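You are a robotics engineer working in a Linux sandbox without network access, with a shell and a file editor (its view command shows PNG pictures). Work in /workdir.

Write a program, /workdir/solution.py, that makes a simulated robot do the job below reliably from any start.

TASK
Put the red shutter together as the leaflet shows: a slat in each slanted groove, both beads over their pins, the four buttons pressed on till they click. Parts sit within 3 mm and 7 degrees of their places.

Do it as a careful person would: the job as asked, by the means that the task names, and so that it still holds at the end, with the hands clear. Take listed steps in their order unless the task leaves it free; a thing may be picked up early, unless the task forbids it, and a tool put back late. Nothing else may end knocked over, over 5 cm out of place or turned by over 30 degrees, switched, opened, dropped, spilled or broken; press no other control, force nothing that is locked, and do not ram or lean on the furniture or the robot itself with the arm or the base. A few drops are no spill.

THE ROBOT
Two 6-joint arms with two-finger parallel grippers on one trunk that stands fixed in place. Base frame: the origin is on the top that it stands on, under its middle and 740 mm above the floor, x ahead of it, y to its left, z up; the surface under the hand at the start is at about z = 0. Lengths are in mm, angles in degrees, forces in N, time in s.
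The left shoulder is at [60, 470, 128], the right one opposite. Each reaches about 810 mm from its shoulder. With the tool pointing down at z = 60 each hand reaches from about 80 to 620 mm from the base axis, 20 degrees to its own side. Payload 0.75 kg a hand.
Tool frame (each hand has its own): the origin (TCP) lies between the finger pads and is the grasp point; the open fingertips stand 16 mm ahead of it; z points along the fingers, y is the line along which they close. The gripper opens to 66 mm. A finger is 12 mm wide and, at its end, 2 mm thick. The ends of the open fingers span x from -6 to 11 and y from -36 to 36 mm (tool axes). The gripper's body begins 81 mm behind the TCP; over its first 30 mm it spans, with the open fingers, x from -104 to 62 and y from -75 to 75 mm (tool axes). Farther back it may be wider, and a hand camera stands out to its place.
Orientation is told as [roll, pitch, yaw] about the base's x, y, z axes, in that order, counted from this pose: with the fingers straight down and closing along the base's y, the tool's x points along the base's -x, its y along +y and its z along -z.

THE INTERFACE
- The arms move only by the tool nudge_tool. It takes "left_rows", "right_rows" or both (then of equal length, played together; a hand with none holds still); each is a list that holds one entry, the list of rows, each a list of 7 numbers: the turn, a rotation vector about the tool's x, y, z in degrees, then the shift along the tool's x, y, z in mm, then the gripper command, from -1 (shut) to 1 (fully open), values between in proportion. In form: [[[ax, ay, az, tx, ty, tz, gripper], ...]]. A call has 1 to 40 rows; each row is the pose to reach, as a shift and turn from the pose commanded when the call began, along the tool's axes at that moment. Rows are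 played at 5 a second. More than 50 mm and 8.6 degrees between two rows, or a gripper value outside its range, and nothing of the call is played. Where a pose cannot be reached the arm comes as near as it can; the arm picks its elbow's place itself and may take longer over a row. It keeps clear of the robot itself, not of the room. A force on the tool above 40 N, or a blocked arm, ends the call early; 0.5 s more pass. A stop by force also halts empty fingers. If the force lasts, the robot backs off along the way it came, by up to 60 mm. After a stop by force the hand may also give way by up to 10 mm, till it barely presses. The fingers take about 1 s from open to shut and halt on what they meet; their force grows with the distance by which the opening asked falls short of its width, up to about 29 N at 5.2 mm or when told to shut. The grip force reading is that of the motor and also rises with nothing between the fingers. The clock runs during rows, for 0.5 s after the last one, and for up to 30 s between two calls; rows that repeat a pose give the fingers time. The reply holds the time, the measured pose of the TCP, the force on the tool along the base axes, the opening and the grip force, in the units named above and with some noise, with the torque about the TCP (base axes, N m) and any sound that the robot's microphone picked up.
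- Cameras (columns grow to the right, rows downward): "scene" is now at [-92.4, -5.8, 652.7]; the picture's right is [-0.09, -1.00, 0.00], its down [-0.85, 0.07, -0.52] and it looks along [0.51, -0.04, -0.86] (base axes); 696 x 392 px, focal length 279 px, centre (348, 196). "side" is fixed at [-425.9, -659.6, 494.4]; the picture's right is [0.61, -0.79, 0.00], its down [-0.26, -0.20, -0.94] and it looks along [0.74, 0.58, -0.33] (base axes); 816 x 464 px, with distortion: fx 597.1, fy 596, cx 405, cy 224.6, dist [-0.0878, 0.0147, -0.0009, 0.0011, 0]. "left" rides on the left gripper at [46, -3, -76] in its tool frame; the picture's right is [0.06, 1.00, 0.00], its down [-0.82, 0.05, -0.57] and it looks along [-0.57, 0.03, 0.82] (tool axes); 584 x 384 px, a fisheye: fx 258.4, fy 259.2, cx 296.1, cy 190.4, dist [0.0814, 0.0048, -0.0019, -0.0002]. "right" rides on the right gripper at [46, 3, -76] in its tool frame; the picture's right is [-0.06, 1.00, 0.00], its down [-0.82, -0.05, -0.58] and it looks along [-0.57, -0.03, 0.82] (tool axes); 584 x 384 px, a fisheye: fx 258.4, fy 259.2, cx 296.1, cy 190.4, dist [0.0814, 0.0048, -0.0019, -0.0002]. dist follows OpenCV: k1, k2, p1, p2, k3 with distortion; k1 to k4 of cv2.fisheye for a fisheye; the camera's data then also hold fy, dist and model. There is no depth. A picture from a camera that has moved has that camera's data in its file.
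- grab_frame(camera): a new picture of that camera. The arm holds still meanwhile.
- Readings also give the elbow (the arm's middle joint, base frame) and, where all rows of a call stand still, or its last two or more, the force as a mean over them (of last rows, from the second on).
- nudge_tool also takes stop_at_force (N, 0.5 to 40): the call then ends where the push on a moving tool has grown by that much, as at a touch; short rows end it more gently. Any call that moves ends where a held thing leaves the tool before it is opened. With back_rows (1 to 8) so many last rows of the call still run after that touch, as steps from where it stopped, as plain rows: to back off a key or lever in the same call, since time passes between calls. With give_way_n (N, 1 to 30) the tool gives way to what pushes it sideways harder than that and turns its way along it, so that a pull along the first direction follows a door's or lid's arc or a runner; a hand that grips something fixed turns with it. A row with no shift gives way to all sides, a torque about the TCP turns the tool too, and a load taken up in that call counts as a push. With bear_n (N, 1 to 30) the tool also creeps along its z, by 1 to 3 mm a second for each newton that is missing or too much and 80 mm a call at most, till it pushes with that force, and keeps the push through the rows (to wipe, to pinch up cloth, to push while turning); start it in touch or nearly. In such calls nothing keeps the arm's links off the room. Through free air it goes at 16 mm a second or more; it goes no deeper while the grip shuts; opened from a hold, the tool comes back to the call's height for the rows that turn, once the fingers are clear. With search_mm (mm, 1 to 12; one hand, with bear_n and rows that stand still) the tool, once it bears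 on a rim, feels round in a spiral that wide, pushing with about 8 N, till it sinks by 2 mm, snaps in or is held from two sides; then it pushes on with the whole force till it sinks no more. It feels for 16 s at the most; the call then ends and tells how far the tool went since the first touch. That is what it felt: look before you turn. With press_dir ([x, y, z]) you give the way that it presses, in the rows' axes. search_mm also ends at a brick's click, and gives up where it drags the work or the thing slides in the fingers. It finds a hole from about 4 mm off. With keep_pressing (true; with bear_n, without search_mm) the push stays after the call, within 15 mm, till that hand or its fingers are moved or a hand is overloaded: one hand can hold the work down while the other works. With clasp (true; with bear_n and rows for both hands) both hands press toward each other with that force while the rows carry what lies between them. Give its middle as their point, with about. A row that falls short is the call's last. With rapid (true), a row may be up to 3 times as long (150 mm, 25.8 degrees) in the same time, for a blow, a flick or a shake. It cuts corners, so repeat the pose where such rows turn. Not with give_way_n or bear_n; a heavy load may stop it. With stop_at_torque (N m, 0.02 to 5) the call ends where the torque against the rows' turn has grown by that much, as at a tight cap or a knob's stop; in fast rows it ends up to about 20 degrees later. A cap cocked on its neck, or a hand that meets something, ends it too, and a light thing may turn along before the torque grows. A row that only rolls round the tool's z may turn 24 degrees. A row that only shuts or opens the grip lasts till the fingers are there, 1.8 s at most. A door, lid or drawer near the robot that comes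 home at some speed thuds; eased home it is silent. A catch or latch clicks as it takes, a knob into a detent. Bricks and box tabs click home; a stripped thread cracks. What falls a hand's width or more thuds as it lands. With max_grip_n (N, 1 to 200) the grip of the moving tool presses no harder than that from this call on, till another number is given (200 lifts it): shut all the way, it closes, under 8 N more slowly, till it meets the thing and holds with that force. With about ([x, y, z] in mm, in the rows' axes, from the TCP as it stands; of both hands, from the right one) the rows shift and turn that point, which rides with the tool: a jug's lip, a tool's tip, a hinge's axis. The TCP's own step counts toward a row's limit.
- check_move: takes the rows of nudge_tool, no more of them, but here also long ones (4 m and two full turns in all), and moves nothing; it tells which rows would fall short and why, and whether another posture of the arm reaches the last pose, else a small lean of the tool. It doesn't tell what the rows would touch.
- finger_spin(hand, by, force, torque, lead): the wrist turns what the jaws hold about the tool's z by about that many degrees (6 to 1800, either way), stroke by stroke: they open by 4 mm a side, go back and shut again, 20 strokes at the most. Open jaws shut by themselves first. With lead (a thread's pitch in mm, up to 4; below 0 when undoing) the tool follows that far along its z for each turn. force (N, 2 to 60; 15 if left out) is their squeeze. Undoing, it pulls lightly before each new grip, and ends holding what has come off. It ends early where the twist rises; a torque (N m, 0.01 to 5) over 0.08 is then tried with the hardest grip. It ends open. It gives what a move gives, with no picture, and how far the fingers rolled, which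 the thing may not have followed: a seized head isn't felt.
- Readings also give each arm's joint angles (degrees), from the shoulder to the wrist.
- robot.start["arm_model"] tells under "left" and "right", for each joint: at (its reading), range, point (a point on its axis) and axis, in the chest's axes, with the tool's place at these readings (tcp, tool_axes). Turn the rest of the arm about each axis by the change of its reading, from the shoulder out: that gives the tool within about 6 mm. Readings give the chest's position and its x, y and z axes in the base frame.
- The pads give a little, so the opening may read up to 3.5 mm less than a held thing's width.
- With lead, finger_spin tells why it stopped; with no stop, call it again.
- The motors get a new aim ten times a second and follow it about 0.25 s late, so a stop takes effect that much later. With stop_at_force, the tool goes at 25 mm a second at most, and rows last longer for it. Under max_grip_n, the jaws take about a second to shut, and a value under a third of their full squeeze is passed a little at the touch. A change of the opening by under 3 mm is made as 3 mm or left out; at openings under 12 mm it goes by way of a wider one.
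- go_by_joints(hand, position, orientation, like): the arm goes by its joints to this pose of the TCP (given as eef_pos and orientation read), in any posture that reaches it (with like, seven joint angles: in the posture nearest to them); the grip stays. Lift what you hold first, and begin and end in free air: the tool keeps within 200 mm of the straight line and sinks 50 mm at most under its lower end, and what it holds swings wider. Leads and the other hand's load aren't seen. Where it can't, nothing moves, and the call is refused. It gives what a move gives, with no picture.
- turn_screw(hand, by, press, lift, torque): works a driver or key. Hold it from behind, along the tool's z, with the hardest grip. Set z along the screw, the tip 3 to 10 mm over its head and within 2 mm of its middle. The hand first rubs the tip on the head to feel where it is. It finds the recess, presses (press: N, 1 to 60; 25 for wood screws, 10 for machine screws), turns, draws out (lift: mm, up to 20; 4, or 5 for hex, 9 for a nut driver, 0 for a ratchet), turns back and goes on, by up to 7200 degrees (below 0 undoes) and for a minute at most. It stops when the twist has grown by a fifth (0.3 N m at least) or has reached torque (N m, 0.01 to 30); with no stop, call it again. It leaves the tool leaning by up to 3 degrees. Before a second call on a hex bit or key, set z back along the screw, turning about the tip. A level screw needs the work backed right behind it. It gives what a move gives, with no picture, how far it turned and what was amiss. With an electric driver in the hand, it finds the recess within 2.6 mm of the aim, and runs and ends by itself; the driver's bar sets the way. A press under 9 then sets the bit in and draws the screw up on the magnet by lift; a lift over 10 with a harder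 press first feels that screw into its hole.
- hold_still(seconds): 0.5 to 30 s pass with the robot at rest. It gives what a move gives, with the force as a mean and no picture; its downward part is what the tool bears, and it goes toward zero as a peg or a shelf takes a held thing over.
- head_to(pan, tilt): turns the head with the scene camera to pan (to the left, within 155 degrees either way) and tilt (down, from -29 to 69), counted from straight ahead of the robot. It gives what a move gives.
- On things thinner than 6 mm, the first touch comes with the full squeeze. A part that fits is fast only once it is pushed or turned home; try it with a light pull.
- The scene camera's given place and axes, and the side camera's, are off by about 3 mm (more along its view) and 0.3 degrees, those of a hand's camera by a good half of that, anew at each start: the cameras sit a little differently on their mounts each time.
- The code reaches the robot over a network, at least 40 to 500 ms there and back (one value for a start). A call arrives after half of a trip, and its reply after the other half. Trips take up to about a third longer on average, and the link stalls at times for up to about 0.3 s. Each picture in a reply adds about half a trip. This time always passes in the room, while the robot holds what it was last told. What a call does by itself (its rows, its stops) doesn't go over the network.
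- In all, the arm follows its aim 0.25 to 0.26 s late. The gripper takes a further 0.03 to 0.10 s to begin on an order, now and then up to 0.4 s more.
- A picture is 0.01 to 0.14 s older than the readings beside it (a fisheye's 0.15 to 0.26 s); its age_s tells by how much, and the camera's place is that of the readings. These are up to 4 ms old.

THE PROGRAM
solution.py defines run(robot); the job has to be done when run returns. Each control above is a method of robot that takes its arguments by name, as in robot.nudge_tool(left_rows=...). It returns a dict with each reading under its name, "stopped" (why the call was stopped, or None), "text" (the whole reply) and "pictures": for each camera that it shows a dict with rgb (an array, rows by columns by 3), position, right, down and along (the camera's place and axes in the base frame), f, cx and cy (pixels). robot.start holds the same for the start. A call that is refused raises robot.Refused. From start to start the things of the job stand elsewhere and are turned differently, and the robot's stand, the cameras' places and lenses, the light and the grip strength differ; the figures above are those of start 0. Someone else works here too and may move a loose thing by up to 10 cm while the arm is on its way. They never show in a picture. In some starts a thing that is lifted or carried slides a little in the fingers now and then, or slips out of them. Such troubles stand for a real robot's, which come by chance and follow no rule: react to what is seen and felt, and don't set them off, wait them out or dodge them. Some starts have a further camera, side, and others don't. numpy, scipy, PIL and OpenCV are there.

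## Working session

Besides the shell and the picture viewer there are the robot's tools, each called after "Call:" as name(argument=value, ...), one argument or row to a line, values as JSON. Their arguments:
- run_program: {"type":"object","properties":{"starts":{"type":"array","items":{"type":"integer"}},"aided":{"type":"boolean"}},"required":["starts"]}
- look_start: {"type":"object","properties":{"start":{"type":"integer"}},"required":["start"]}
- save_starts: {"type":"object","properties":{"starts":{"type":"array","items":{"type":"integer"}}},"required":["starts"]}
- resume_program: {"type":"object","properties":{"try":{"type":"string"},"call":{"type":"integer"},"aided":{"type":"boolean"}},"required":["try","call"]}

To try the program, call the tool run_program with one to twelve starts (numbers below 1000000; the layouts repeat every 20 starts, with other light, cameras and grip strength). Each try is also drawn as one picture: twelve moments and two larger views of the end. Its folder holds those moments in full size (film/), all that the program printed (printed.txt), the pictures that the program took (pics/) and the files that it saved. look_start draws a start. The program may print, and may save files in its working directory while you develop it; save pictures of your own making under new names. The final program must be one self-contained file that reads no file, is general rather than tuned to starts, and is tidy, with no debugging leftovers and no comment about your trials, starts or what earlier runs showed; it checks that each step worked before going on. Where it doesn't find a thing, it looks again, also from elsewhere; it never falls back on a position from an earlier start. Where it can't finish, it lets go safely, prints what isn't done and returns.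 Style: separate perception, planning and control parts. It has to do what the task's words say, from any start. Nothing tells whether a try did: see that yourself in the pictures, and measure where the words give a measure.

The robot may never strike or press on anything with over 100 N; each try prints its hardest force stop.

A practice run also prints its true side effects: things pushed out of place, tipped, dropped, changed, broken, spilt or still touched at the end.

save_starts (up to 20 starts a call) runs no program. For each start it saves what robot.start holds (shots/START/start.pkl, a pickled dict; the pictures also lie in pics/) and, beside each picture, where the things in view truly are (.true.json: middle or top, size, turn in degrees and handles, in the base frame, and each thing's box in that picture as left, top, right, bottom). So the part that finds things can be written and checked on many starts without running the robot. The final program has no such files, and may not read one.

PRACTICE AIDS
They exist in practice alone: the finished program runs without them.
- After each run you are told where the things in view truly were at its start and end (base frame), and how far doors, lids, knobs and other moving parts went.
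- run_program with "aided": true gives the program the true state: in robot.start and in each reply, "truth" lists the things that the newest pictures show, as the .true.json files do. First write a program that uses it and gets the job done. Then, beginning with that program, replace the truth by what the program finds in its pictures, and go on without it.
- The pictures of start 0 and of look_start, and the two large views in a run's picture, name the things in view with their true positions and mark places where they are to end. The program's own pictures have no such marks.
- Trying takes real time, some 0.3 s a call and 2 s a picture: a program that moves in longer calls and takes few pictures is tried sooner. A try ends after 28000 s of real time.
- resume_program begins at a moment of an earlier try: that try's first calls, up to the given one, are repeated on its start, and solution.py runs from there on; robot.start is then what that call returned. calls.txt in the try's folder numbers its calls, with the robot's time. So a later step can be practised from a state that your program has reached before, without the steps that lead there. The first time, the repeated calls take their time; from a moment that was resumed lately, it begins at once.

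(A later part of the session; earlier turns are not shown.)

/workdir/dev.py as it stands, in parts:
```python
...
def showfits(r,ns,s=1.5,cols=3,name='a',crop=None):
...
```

```bash
cd /workdir && sed -n 8,75p runs/024_start25/log.txt | cut -c1-150
```

```text
c51 p19 look button [ 254. -320.    8.] lacking 0
c51 p19 TAKE slat [ 253. -386.   24.] -> [   0. -108.   32.] right 0 t=156
Setback: a slat is not where it was.
c55 p21 look slat [ 253. -386.    0.] lacking 0
c55 p21 TAKE slat [ 273. -380.   24.] -> [   0. -108.   32.] right 0 t=165
  [61] nudge_tool stopped in row 7 (right hand): the held thing left the tool; the commanded pose is now the measured one 
Setback: a slat is not in the fingers.
c64 p23 look slat [ 282. -309.    0.] lacking 1
c68 p25 look slat [ 205. -330.   24.] lacking 1
c70 p26 look slat [ 139. -341.   24.] lacking 1
c72 p27 look slat [ 395. -399.   24.] lacking 1
c74 p28 look slat [ 182. -495.   24.] lacking 1
c78 p29 look slat [-130.  534.   24.] lacking 1
c78 p29 TAKE slat [ 291. -445.   25.] -> [   0. -108.   32.] right 0 t=243
   p31 held d [ 0.9  0.   0.1 -0.   0.1  0. ] 62/0.92 
   above [ 0.4 -0.8 46.8 -0.2 -0.  -0.2] right
   p32 stage [ 0.5 -0.1 31.4 -0.1 -0.4 -0.1] F [1.2, -0.5, 3.9] d [ 0.   0.1 -0.1 -0.  -0.2 -0.2] 49/0.85 
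   p33 stage [ 0.8  0.7 22.   0.1 -0.3  0.1] F [0.0, -2.2, 2.9] d [-0.1 -0.1  0.  -0.   0.   0.2] 45/0.83 
   last [ 0.8  0.7 22.   0.1 -0.3  0.1] F [0.0, -2.2, 2.9]
   p34 seated [ 0.   0.  -0.9 -0.   0.3 -0. ] 428/0.95 50/0.85
c97 p34 TAKE slat [ 282. -413.   24.] -> [  0. -76.  32.] right 0 t=286
   p36 held d [ 0.1 -0.  -0.2 -0.  -0.4  0. ] 51/0.84 
   above [-0.3  0.4 47.5 -0.   0.3 -0. ] right
   p37 stage [ 0.2 -0.4 30.9 -0.1 -0.1  0. ] F [1.7, 0.0, 4.4] d [ 0.   0.1 -0.1 -0.  -0.2 -0.1] 52/0.84 
   p38 stage [-0.1 -0.3 21.3 -0.2 -0.   0. ] F [-3.5, -1.4, 2.1] d [-0.  -0.   0.  -0.  -0.   0.1] 51/0.87 
   last [-0.1 -0.3 21.3 -0.2 -0.   0. ] F [-3.5, -1.4, 2.1]
   p39 seated [ 0.1 -0.1 -0.8  0.   0.3  0. ] 414/0.95 64/0.94
c116 p39 TAKE slat [ 300. -479.   24.] -> [  0. -43.  32.] right 0 t=321
   p41 held d [ 0.2 -0.1 -0.2 -0.  -0.4  0.1] 66/0.93 
   above [ 0.8  1.3 47.6  0.2 -0.2 -0.4] right
   p42 stage [-0.5 -0.4 31.8  0.  -0.1 -0. ] F [-1.9, -2.6, 2.2] d [ 0.   0.1 -0.   0.  -0.1 -0.1] 53/0.88 
   p43 stage [ 0.5  0.8 22.3  0.  -0.  -0. ] F [-4.1, -5.9, 0.6] d [-0. -0.  0.  0. -0.  0.] 45/0.85 
   last [ 0.5  0.8 22.3  0.  -0.  -0. ] F [-4.1, -5.9, 0.6]
   p44 seated [ 0.1 -0.2 -0.7  0.   0.1  0. ] 408/0.97 59/0.91
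c136 p44 TAKE slat [271. 325.  24.] -> [  0. -10.  32.] left 0 t=356
c142 p45  PASS
   p46 held d [0. 0. 0. 0. 0. 0.] 5/0.21 7/0.24 NOFIT
   p47 offered [ 1.4 -0.7 -3.9  0.4 -0.8  0.6] 61/0.81
   p48 held d [-0.7 -0.2 -0.5 -0.  -0.9  0.2] 46/0.75 
   above [-0.1  0.5 47.4 -0.1  0.1 -0.1] right
   p49 stage [-2.9  0.4 32.3  0.2 -1.  -0.2] F [-0.7, -3.1, 2.3] d [ 3.2  0.1 -0.6 -0.2 -0.9  0.1] 42/0.74 
   p50 stage [-0.2 -0.3 21.8  0.1  0.2  0.2] F [-4.2, -4.2, 0.5] d [ 0.   0.1  0.1  0.   0.2 -0.1] 41/0.73 
   last [-0.2 -0.3 21.8  0.1  0.2  0.2] F [-4.2, -4.2, 0.5]
   p51 seated None 385/0.90 59/0.68
   p52 seated None 432/0.89 43/0.50
   p53 seated None 362/0.89 51/0.59
Setback: a slat is not in its seat.
c170 p54 look slat [292. -88.   0.] lacking 2
c174 p56 look slat [ 205. -332.   24.] lacking 2
c176 p57 look slat [ 140. -342.   24.] lacking 2
c180 p58 look slat [-128.  533.   24.] lacking 2
c180 p58 TAKE slat [262. 292.  24.] -> [  0. -10.  32.] left 0 t=474
c186 p59  PASS
   p60 held d [0. 0. 0. 0. 0. 0.] 11/0.31 10/0.31 NOFIT
   p61 offered [-0.5 -0.2 -0.1  0.   0.  -0.2] 59/0.79
   p62 held d [-4.3  0.1 -0.3 -0.2 -0.2 -0.1] 58/0.73 
   above [ 0.5  5.7 49.8  0.9 -0.4 -0.4] right
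   p63 stage [-0.4 10.6 37.8  1.9 -0.1 -1. ] F [-1.7, 0.2, 14.7] d [ 0.3 -0.2  0.2  0.   0.4  0.1] 55/0.81 
   MISS
Setback: a slat missed its seat.
   p64 held d [-0.4  0.1  0.2  0.   0.3  0. ] 62/0.81 
   above [-0.8  6.2 49.6  0.7 -0.2  0.1] right
   p65 stage [-2.2 10.1 35.8  1.5 -0.4 -0.5] F [-1.2, 2.8, 12.2] d [ 0.1 -0.2 -0.1 -0.  -0.1  0.1] 59/0.89 
   MISS
Setback: a slat missed its seat.
c215 p65  SET DOWN
   p66 held d [ 0.2 -0.4 -0.2  0.3  0.1 -0.3] 58/0.79 
c220 p66 TAKE slat [ 460. -400.   18.] -> [  0. -10.  32.] right 0 t=573
```

```bash
cd /workdir && python3 -c "
from dev import *
showfits('024_start29',[33,49,50,52,63,64],1.2,3,'a')
showfits('024_start25',[20,23,46,49,51,60],1.2,3,'b')
"
```

```text
(no output)
```

View /workdir/v/a.png

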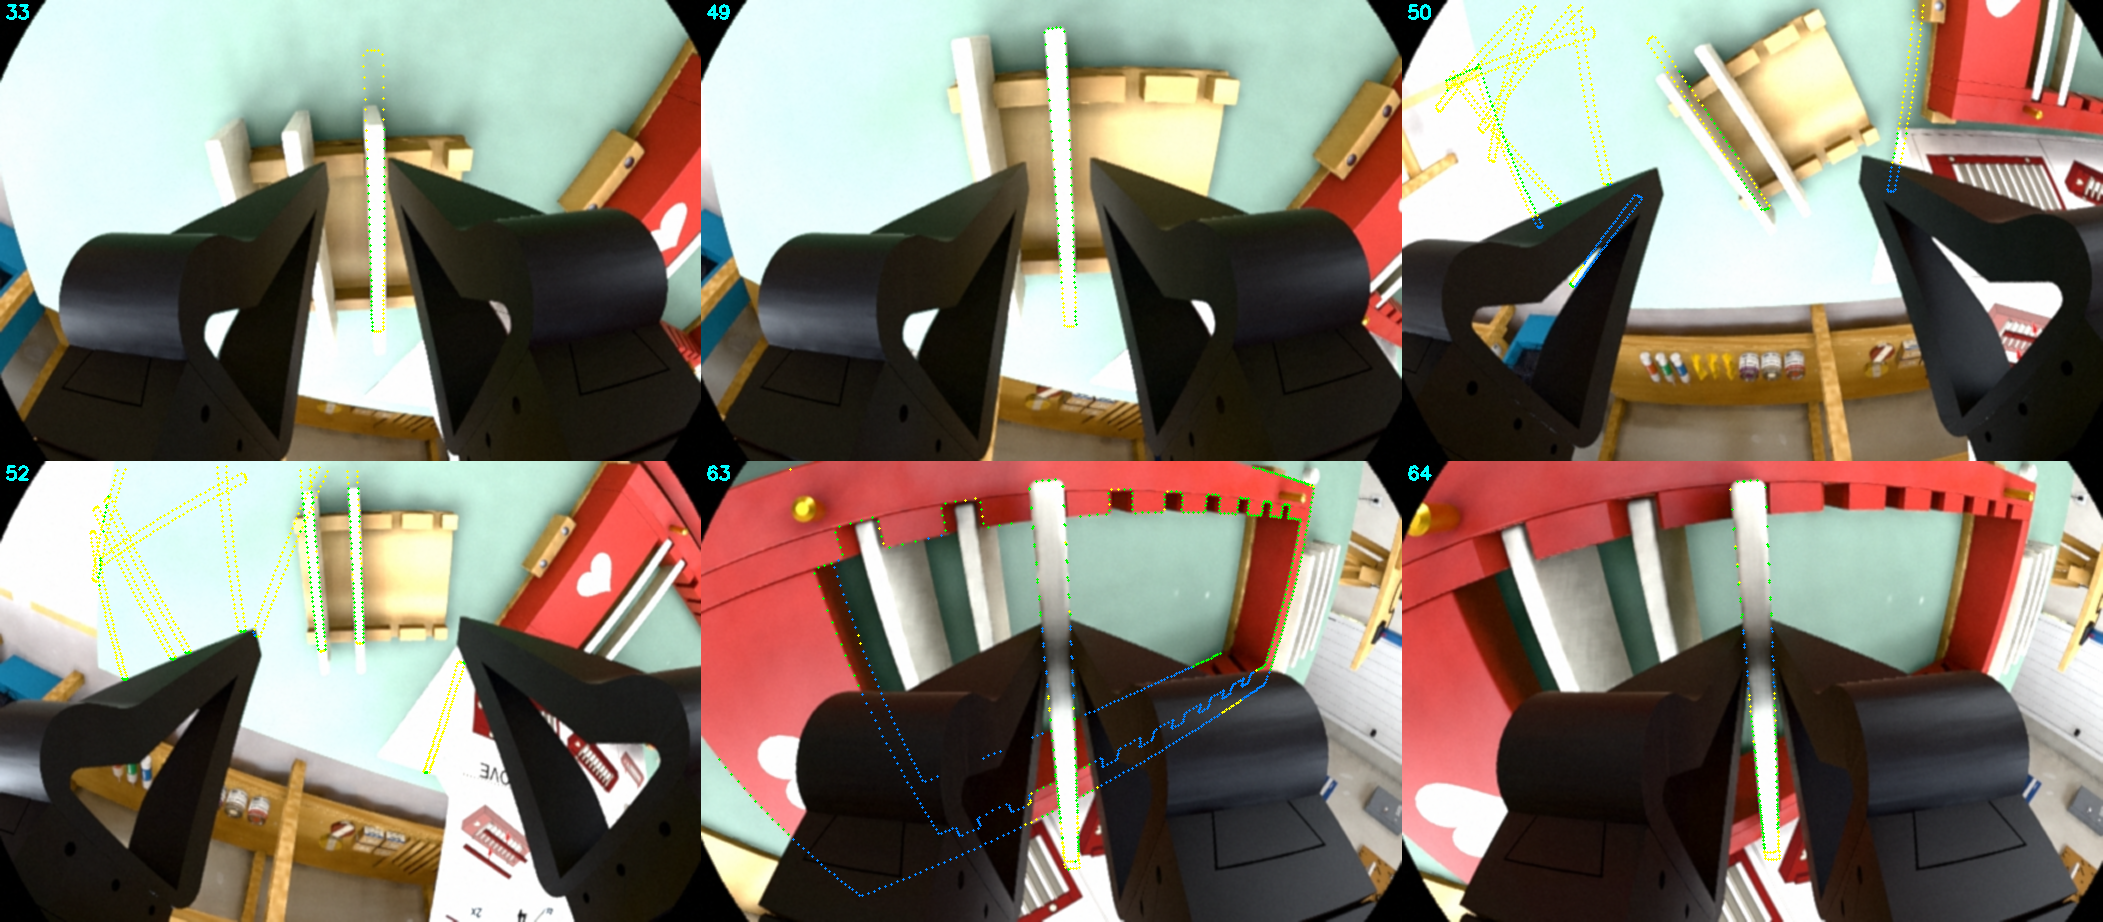

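View /workdir/v/b.png

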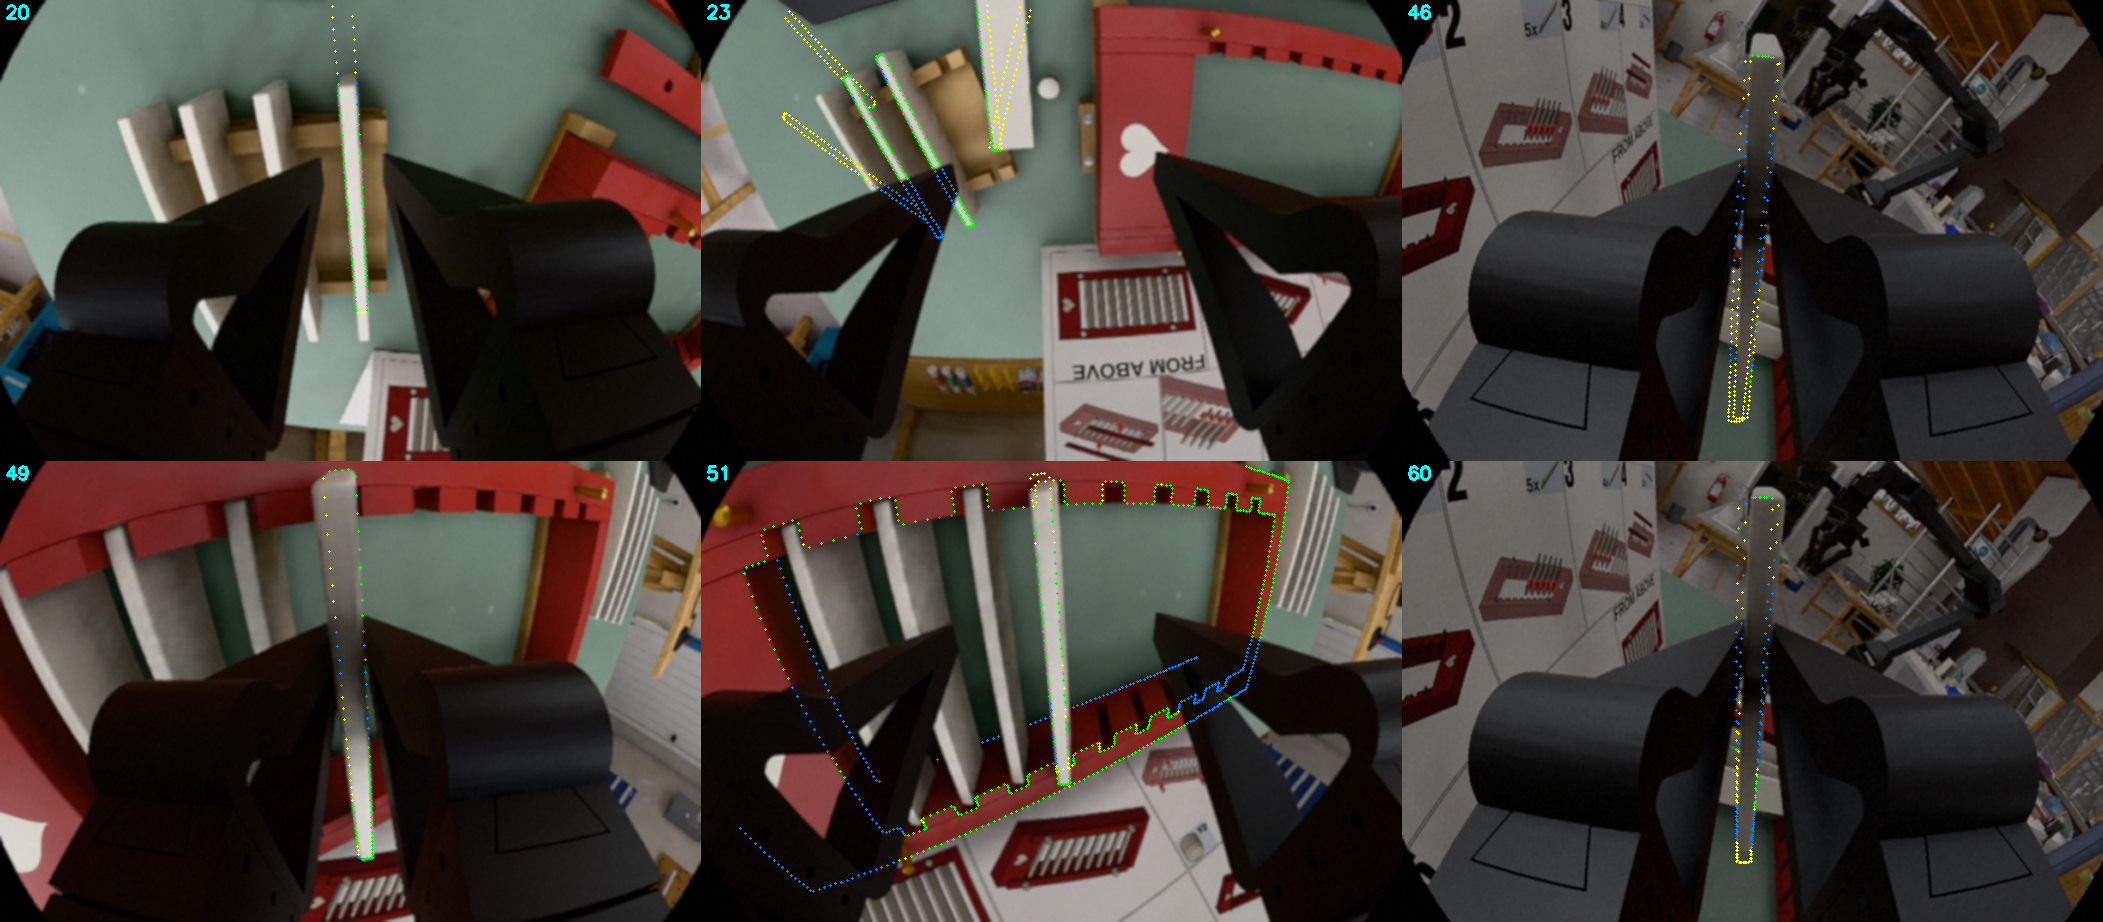

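```bash
cd /workdir && grep -A4 "SET DOWN" runs/024_start29/log.txt | cut -c1-130 | head -14;  grep -A3 "SET DOWN" runs/024_start25/log.txt | cut -c1-130; echo; for s in 33 37 27 38; do echo == $s; awk '/TAKE button/{f=1} f' runs/024_start$s/log.txt | grep -v "^   last\|look button\|push" | sed 's/ F \[[^]]*\]//' | cut -c1-120 | head -48 ; done
```

```text
c180 p66  SET DOWN
   p67 held d [0. 0. 0. 0. 0. 0.] 38/0.66 43/0.70 NOFIT
c185 p67 TAKE slat [ 300. -320.   18.] -> [  0. -43.  32.] right 0 t=705
Setback: a slat is not where it was.
c189 p69 look slat [ 300. -320.    0.] lacking 3
--
c246 p87  SET DOWN
   p88 held d [0. 0. 0. 0. 0. 0.] 37/0.65 38/0.49 NOFIT
c251 p88 TAKE slat [ 300. -320.   18.] -> [  0. -43.  32.] right 0 t=933
Setback: a slat is not where it was.
c255 p90 look slat [ 300. -320.    0.] lacking 4
--
c344 p121  SET DOWN
   p122 held d [0. 0. 0. 0. 0. 0.] 32/0.61 32/0.61 NOFIT
c215 p65  SET DOWN
   p66 held d [ 0.2 -0.4 -0.2  0.3  0.1 -0.3] 58/0.79 
c220 p66 TAKE slat [ 460. -400.   18.] -> [  0. -10.  32.] right 0 t=573
   p68 held d [ 0.2 -0.  -0.1 -0.  -0.3  0. ] 53/0.94 
--
c243 p71  SET DOWN
   p72 held d [-0.1 -0.   0.  -0.   0.  -0. ] 59/0.76 
c248 p72 TAKE slat [ 460. -400.   18.] -> [  0. -10.  32.] right 0 t=628
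  [253] nudge_tool stopped in row 9 (right hand): the held thing left the tool; the commanded pose is now the measured one 
--
c293 p84  SET DOWN
   p85 held d [0.  0.1 0.  0.  0.  0.1] 58/0.85 
c298 p85 TAKE slat [ 140. -320.   18.] -> [  0. -10.  32.] right 0 t=764
   p87 held d [-0.1  0.  -0.2 -0.  -0.3  0.1] 50/0.89 
--
c316 p90  SET DOWN
   p91 held d [ 0.1 -0.1  0.1 -0.   0.1  0.1] 63/0.89 
c321 p91 TAKE slat [ 140. -320.   18.] -> [  0. -10.  32.] right 0 t=819
   p93 held d [-0.1 -0.   0.2 -0.   0.3 -0. ] 43/0.82 
--
c332 p94  SET DOWN
   p95 held d [0. 0. 0. 0. 0. 0.] 37/0.56 39/0.58 NOFIT
Not done: 6 of 9 slats are not in place.
Not done: 2 of 2 beads are not in place.

== 33
c326 p90 TAKE button [ 251. -314.    8.] -> [  86. -130.   68.] right 0 t=771
   p92 standing d [ 0.1 -0.2  0.2  0.   0.  -0. ] 31/0.94 
   above [ 0.2  0.4 14.3  0.1 -0.  -0.2] right
   p93 stage [ 1.4 -0.2  7.3 -0.2 -0.1 -0.1] d [0. 0. 0. 0. 0. 0.] 22/0.61 NOFIT
   p94 stage [ 1.5 -0.2  7.2  0.  -0.5 -0.1] d [0. 0. 0. 0. 0. 0.] 23/0.64 NOFIT
   p95 seated [-0.   0.1  0.  -0.  -0.   0. ] 27/1.00 31/0.86
  [351] nudge_tool  heard: snap
c352 p95 TAKE button [295. 450.   8.] -> [ 86. 130.  68.] left 0 t=826
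   p97 standing d [-1.   0.1 -0.7  0.1 -0.1  0.1] 16/0.83 
   above [-0.  -0.2 14.3 -0.1 -0.1 -0.3] left
   p98 stage [-0.4  0.2  4.9  0.1  0.2 -0.4] d [-0.1  0.1 -0.  -0.   0.   0. ] 21/0.85 
   p99 stage [-1.  -0.3  1.7 -0.   0.  -0.1] d [ 0. -0.  0. -0. -0. -0.] 22/0.84 
   p100 seated [-0.3 -0.   1.   0.  -0.  -0. ] 27/1.00 30/0.83
Setback: a button did not click.
   p101 seated [-0.3 -0.3  1.   0.  -0.  -0. ] 26/0.96 30/0.83
  [389] nudge_tool  heard: snap
c390 p101 TAKE button [ 113. -365.    8.] -> [ -86. -130.   68.] right -28 t=897
   p103 standing d [ 0.5 -0.6  0.3 -0.1 -0.   0. ] 23/0.77 
   above [-0.2 -0.1 13.9 -0.  -0.   0.2] right
   p104 stage [ 1.   0.3  8.7 -0.1 -0.8 -0.1] d [ 0.2  0.4 -0.6  0.1 -0.6  0.3] 23/0.74 
   MISS
Setback: a button missed its seat.
c404 p104  SET DOWN
   p105 held d [-0.3  0.5 -0.1 -0.2  0.2  0. ] 23/0.74 
c409 p105 TAKE button [220. -80.   8.] -> [ -86. -130.   68.] right 0 t=946
Setback: a button is not where it was.
c413 p107 TAKE button [225. -80.   8.] -> [ -86. -130.   68.] right 0 t=956
Setback: a button is not where it was.
c417 p109 TAKE button [225. -80.   8.] -> [ -86. -130.   68.] right 0 t=968
Setback: a button is not where it was.
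c421 p111 TAKE button [226. -80.   8.] -> [ -86. -130.   68.] right 0 t=981
Setback: a button is not where it was.
c429 p115 TAKE button [225. -80.   8.] -> [ -86. -130.   68.] right 0 t=1006
Setback: a button is not where it was.
c433 p117 TAKE button [225. -80.   8.] -> [ -86. -130.   68.] right 0 t=1018
Setback: a button is not where it was.
c437 p119 TAKE button [225. -80.   8.] -> [ -86. -130.   68.] right 0 t=1030
Setback: a button is not where it was.
c448 p124 TAKE button [188. 280.   8.] -> [-86. 130.  68.] left 0 t=1064
   p126 standing d [ 0.3  0.1 -0.2 -0.  -0.  -0. ] 31/0.97 
   above [-0.1 -0.4 14.5 -0.2  0.  -0.1] left
   p127 stage [ 0.  -0.   7.7 -0.1 -0.1 -0.1] d [ 0.  0. -0.  0.  0.  0.] 36/0.97 
   p128 stage [-0.3  0.2  1.8 -0.1  0.  -0.1] d [-0.   0.  -0.  -0.   0.1  0. ] 33/0.95 
   p129 seated [ 0.3  0.2  0.4  0.  -0.  -0. ] 25/0.93 29/0.81
  [474] nudge_tool  heard: snap
Giving up: a button is not to be found.
Not done: 1 of 4 buttons are not in place.
END real 1903 cpu 233
== 37
c285 p80 TAKE button [ 193. -312.    8.] -> [  86. -130.   68.] right 0 t=642
   p82 standing d [ 0.6 -0.1 -0.2  0.   0.  -0. ] 32/0.92 
   above [-0.1 -0.4 14.6  0.1  0.   0.1] right
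   p83 stage [-0.   0.3  7.8  0.1 -0.1  0. ] d [ 0.   0.1 -0.   0.   0.   0. ] 33/0.92 
   p84 stage [-0.2  0.4  1.7  0.   0.2  0.1] d [ 0.  0. -0.  0.  0.  0.] 34/0.94 
   p85 seated [-0.6  0.1  2.5 -0.2  0.1 -0. ] 47/0.98 29/0.81
  [310] nudge_tool  heard: snap
c311 p85 TAKE button [248. 102.   8.] -> [ 86. 130.  68.] left 14 t=697
   p87 standing d [0. 0. 0. 0. 0. 0.] 26/0.65 NOFIT
   above [-0.1 -0.3 13.6 -0.1 -0.2 -0.1] left
   p88 stage [ 0.5  0.   8.  -0.2 -0.3  0.3] d [ 0.3 -0.   0.  -0.   0.   0. ] 36/0.90 
   p89 stage [ 1.1  0.8  6.   0.2 -0.7 -0.1] d [0. 0. 0. 0. 0. 0.] 26/0.63 NOFIT
   p90 seated None 7/0.16 6/0.19
   p91 seated None 0/0.00 0/0.00
   p92 seated None 8/0.15 7/0.19
Setback: a button is not in its seat.
c342 p95 TAKE button [ 249. -398.    8.] -> [ -86. -130.   68.] right 0 t=763
   p97 standing d [ 0.8 -0.1 -0.7  0.   0.   0. ] 33/0.89 
   above [-0.3 -0.3 12.3  0.1  0.1 -0. ] right
   p98 stage [-0.2 -0.2  5.4 -0.2 -0.  -0.1] d [ 0.  0. -0.  0.  0.  0.] 31/0.91 
   p99 stage [ 0.2  0.1  2.4 -0.1 -0.  -0.1] d [ 0.  0. -0.  0.  0.  0.] 31/0.91 
   p100 seated [ 0.1  0.2  2.5  0.   0.1 -0. ] 42/0.93 29/0.85
  [365] nudge_tool  heard: snap
c366 p100 TAKE button [280. 406.   8.] -> [-86. 130.  68.] left 0 t=814
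   p102 standing d [ 0.3  0.   0.3  0.  -0.   0. ] 33/0.95 
   above [-0.1  0.2 14.1  0.   0.   0.1] left
   p103 stage [ 1.3  0.4  8.6  0.  -0.5 -0. ] d [ 0.1 -0.1 -0.   0.   0.1 -0. ] 35/0.97 
   MISS
Setback: a button missed its seat.
c382 p103  SET DOWN
   p104 held d [ 0.   0.  -0.  -0.   0.1  0. ] 31/0.89 
c387 p104 TAKE button [220.  80.   8.] -> [-86. 130.  68.] left 0 t=859
   p106 standing d [-0.4 -0.  -0.5 -0.  -0.   0. ] 35/0.97 
   above [ 0.2 -0.6 15.4 -0.1  0.1 -0. ] left
   p107 stage [ 0.9  0.1  8.5 -0.1 -0.4 -0. ] d [ 0.1 -0.  -0.  -0.   0.1 -0. ] 34/0.94 
   MISS
Setback: a button missed its seat.
c403 p107  SET DOWN
   p108 held d [-0.   0.  -0.  -0.   0.1  0. ] 28/0.82 
c408 p108 TAKE button [220.  80.   8.] -> [-86. 130.  68.] left 0 t=903
   p110 standing d [-0.2 -0.1 -0.1  0.  -0.   0. ] 35/1.00 
   above [-0.5 -0.5 14.3 -0.2  0.1  0.1] left
   p111 stage [0.6 0.3 6.6 0.  0.  0.1] d [ 0.  0. -0. -0.  0.  0.] 35/0.97 
   p112 stage [0.3 0.2 2.6 0.  0.1 0.1] d [-0.  0. -0.  0.  0.  0.] 34/0.97 
   p113 seated [ 0.4  0.7  2.2  0.2  0.1 -0. ] 49/0.98 32/0.89
  [434] nudge_tool  heard: snap
Giving up: a button is not to be found.
Not done: 1 of 4 buttons are not in place.
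== 27
c284 p83 TAKE button [ 215. -283.    8.] -> [  86. -130.   68.] right 0 t=661
   p85 standing d [ 0.3 -0.2 -0.1 -0.  -0.   0. ] 26/0.97 
   above [-0.3 -0.1 15.3 -0.   0.2 -0. ] right
   p86 stage [ 0.6 -0.3  8.2 -0.  -0.1 -0.2] d [ 0.2  0.1 -0.  -0.   0.   0. ] 26/0.82 
   MISS
Setback: a button missed its seat.
c298 p86  SET DOWN
   p87 held d [ 0.   0.  -0.1 -0.2  0.3  0. ] 29/0.80 
c303 p87 TAKE button [ 260. -320.    8.] -> [  86. -130.   68.] right 0 t=709
   p89 standing d [ 0.  -0.1  0.3 -0.  -0.  -0. ] 28/0.92 
   above [-0.   0.9 13.6  0.1  0.1 -0.1] right
   p90 stage [ 0.1 -0.1  7.7 -0.  -0.   0.1] d [ 0.1  0.   0.  -0.  -0.   0. ] 26/0.85 
   p91 stage [ 1.   0.3  6.1 -0.  -0.3 -0.1] d [0. 0. 0. 0. 0. 0.] 20/0.56 NOFIT
   p92 seated [-0.1 -0.2 -0.2 -0.  -0.  -0. ] 26/0.96 33/0.92
  [330] nudge_tool  heard: snap
c331 p92 TAKE button [193. 407.   8.] -> [ 86. 130.  68.] left -14 t=764
   p94 standing d [ 0.2  0.2  0.2 -0.   0.  -0. ] 33/0.97 
   above [ 0.7 -0.2 14.3 -0.1 -0.2 -0.2] left
   p95 stage [-0.1 -0.3  5.1  0.1  0.1  0.1] d [ 0.  -0.1 -0.  -0.   0.1 -0. ] 33/0.97 
   p96 stage [ 0.5 -0.1  3.2 -0.   0.2  0. ] d [-0.  -0.1 -0.  -0.   0.1 -0. ] 31/0.91 
   p97 seated [-0.5 -0.   3.8  0.2 -0.3  0. ] 47/0.98 32/0.89
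  [359] nudge_tool  heard: snap
c360 p97 TAKE button [  64. -284.    8.] -> [ -86. -130.   68.] right 0 t=825
   p99 standing d [ 0.4 -0.1 -0.5  0.  -0.  -0. ] 34/0.94 
   above [-0.3  0.3 13.6 -0.   0.1 -0.2] right
   p100 stage [-0.1  0.2  6.5 -0.1 -0.2 -0.2] d [-0. -0.  0. -0. -0. -0.] 33/0.94 
   p101 stage [ 0.2  0.1  3.1  0.1 -0.1 -0.2] d [ 0.  0.  0. -0. -0.  0.] 30/0.93 
   p102 seated [ 0.1 -0.4  0.7  0.   0.  -0. ] 27/1.00 29/0.81
  [385] nudge_tool  heard: snap
c386 p102 TAKE button [74. 48.  8.] -> [-86. 130.  68.] left -14 t=881
   p104 standing d [ 0.6 -0.   0.5  0.2  0.1  0.2] 29/0.83 
   above [ 0.1 -0.4 14.1 -0.1 -0.1 -0.2] left
   p105 stage [ 0.2 -0.2  8.7 -0.1 -0.3 -0.1] d [ 0.4  0.1 -0.4  0.1  0.  -0. ] 29/0.85 
   MISS
Setback: a button missed its seat.
c402 p105  SET DOWN
   p106 held d [-0.  -0.  -0.  -0.   0.1 -0. ] 32/0.94 
c407 p106 TAKE button [180.   0.   8.] -> [-86. 130.  68.] left 0 t=935
Setback: a button is not where it was.
c412 p108 TAKE button [182.  -2.   8.] -> [-86. 130.  68.] left 0 t=948
Setback: a button is not where it was.
c418 p110 TAKE button [182.  -2.   8.] -> [-86. 130.  68.] left 0 t=968
Setback: a button is not where it was.
c424 p112 TAKE button [182.  -2.   8.] -> [-86. 130.  68.] left 0 t=990
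Setback: a button is not where it was.
c430 p114 TAKE button [182.  -2.   8.] -> [-86. 130.  68.] left 0 t=1012
   p116 standing d [0. 0. 0. 0. 0. 0.] 21/0.50 NOFIT
   above [-0.3  0.9 14.  -0.1  0.2  0.2] left
== 38
c281 p79 TAKE button [ 291. -431.    8.] -> [  86. -130.   68.] right 0 t=701
   p81 standing d [ 0.6 -0.1 -0.2 -0.  -0.  -0. ] 29/0.91 
   above [ 0.4 -0.1 13.5  0.1  0.1  0.3] right
   p82 stage [ 0.2 -0.3  8.3 -0.1  0.1  0.3] d [ 0.1  0.1 -0.  -0.   0.   0. ] 30/0.94 
   MISS
Setback: a button missed its seat.
c295 p82  SET DOWN
   p83 held d [0. 0. 0. 0. 0. 0.] 19/0.48 NOFIT
c300 p83 TAKE button [ 248. -471.    8.] -> [  86. -130.   68.] right 0 t=752
   p85 standing d [ 0.4 -0.1 -0.3 -0.  -0.  -0. ] 29/0.91 
   above [-0.3  0.4 14.2  0.1  0.1  0.2] right
   p86 stage [-0.9  0.2  4.7 -0.   0.3  0.3] d [ 0.  0.  0. -0. -0.  0.] 31/0.91 
   p87 stage [-0.8  0.1  1.7 -0.1  0.2  0.2] d [ 0. -0.  0. -0. -0. -0.] 31/0.94 
   p88 seated [-0.2 -0.1  0.2 -0.  -0.  -0. ] 27/1.00 29/0.81
  [324] nudge_tool  heard: snap
c325 p88 TAKE button [187. 388.   8.] -> [ 86. 130.  68.] left -14 t=804
   p90 standing d [0.3 0.1 0.9 0.  0.  0. ] 30/1.00 
   above [-0.   0.2 12.1  0.3 -0.1 -0.1] left
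   p91 stage [-0.3 -0.7  9.6 -0.2  0.2 -0.3] d [ 0.   0.  -0.   0.   0.1  0. ] 31/1.00 
   MISS
Setback: a button missed its seat.
c339 p91  SET DOWN
   p92 held d [-0.  -0.1 -0.  -0.   0.1 -0. ] 28/0.85 
c344 p92 TAKE button [220. 160.   8.] -> [ 86. 130.  68.] left 14 t=859
   p94 standing d [ 0.   0.2  0.5 -0.1  0.   0. ] 28/0.71 
   above [-0.  -0.1 14.3  0.1 -0.  -0. ] left
   p95 stage [ 1.2 -0.3  7.9  0.1 -0.1  0.1] d [ 0.4 -0.1 -0.1 -0.2  0.2  0. ] 32/0.78 
   p96 stage [ 0.4 -0.5  7.3 -0.1 -1.3 -0.1] d [ 0.1 -0.1 -0.1 -0.1 -0.6 -0.1] 30/0.77 
   p97 seated [-0.   0.1  0.  -0.   0.   0. ] 27/1.00 35/0.97
  [366] nudge_tool  heard: snap
c367 p97 TAKE button [ 340. -360.    8.] -> [ -86. -130.   68.] right 0 t=910
   p99 standing d [ 0.6 -0.  -0.3  0.  -0.  -0. ] 34/0.97 
   above [ 0.1  0.3 14.2 -0.1 -0.   0.1] right
   p100 stage [ 0.3  1.   8.   0.1 -0.  -0. ] d [ 0.1  0.  -0.  -0.   0.   0. ] 29/0.91 
   p101 stage [ 1.3  0.4  6.5  0.2 -0.5  0.1] d [0. 0. 0. 0. 0. 0.] 23/0.68 NOFIT
   p102 seated [-0.2 -0.   0.8 -0.  -0.  -0. ] 22/0.96 26/0.81
  [394] nudge_tool  heard: snap
c395 p102 TAKE button [150. 162.   8.] -> [-86. 130.  68.] left 0 t=970
   p104 standing d [ 0.1  0.2  0.1  0.  -0.  -0. ] 35/1.00 
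   above [-1.1 -0.1 13.  -0.1  0.3 -0. ] left
   p105 stage [-0.4  0.2  5.1  0.1  0.2 -0. ] d [-0.  -0.   0.   0.  -0.1 -0. ] 33/0.91 
   p106 stage [-0.5  0.2  1.9  0.1  0.  -0. ] d [-0.  0.  0.  0. -0.  0.] 34/0.94 
   p107 seated [ 0.3  0.4  0.8 -0.   0.   0. ] 25/0.93 29/0.81
  [424] nudge_tool  heard: snap
END real 1663 cpu 153
```

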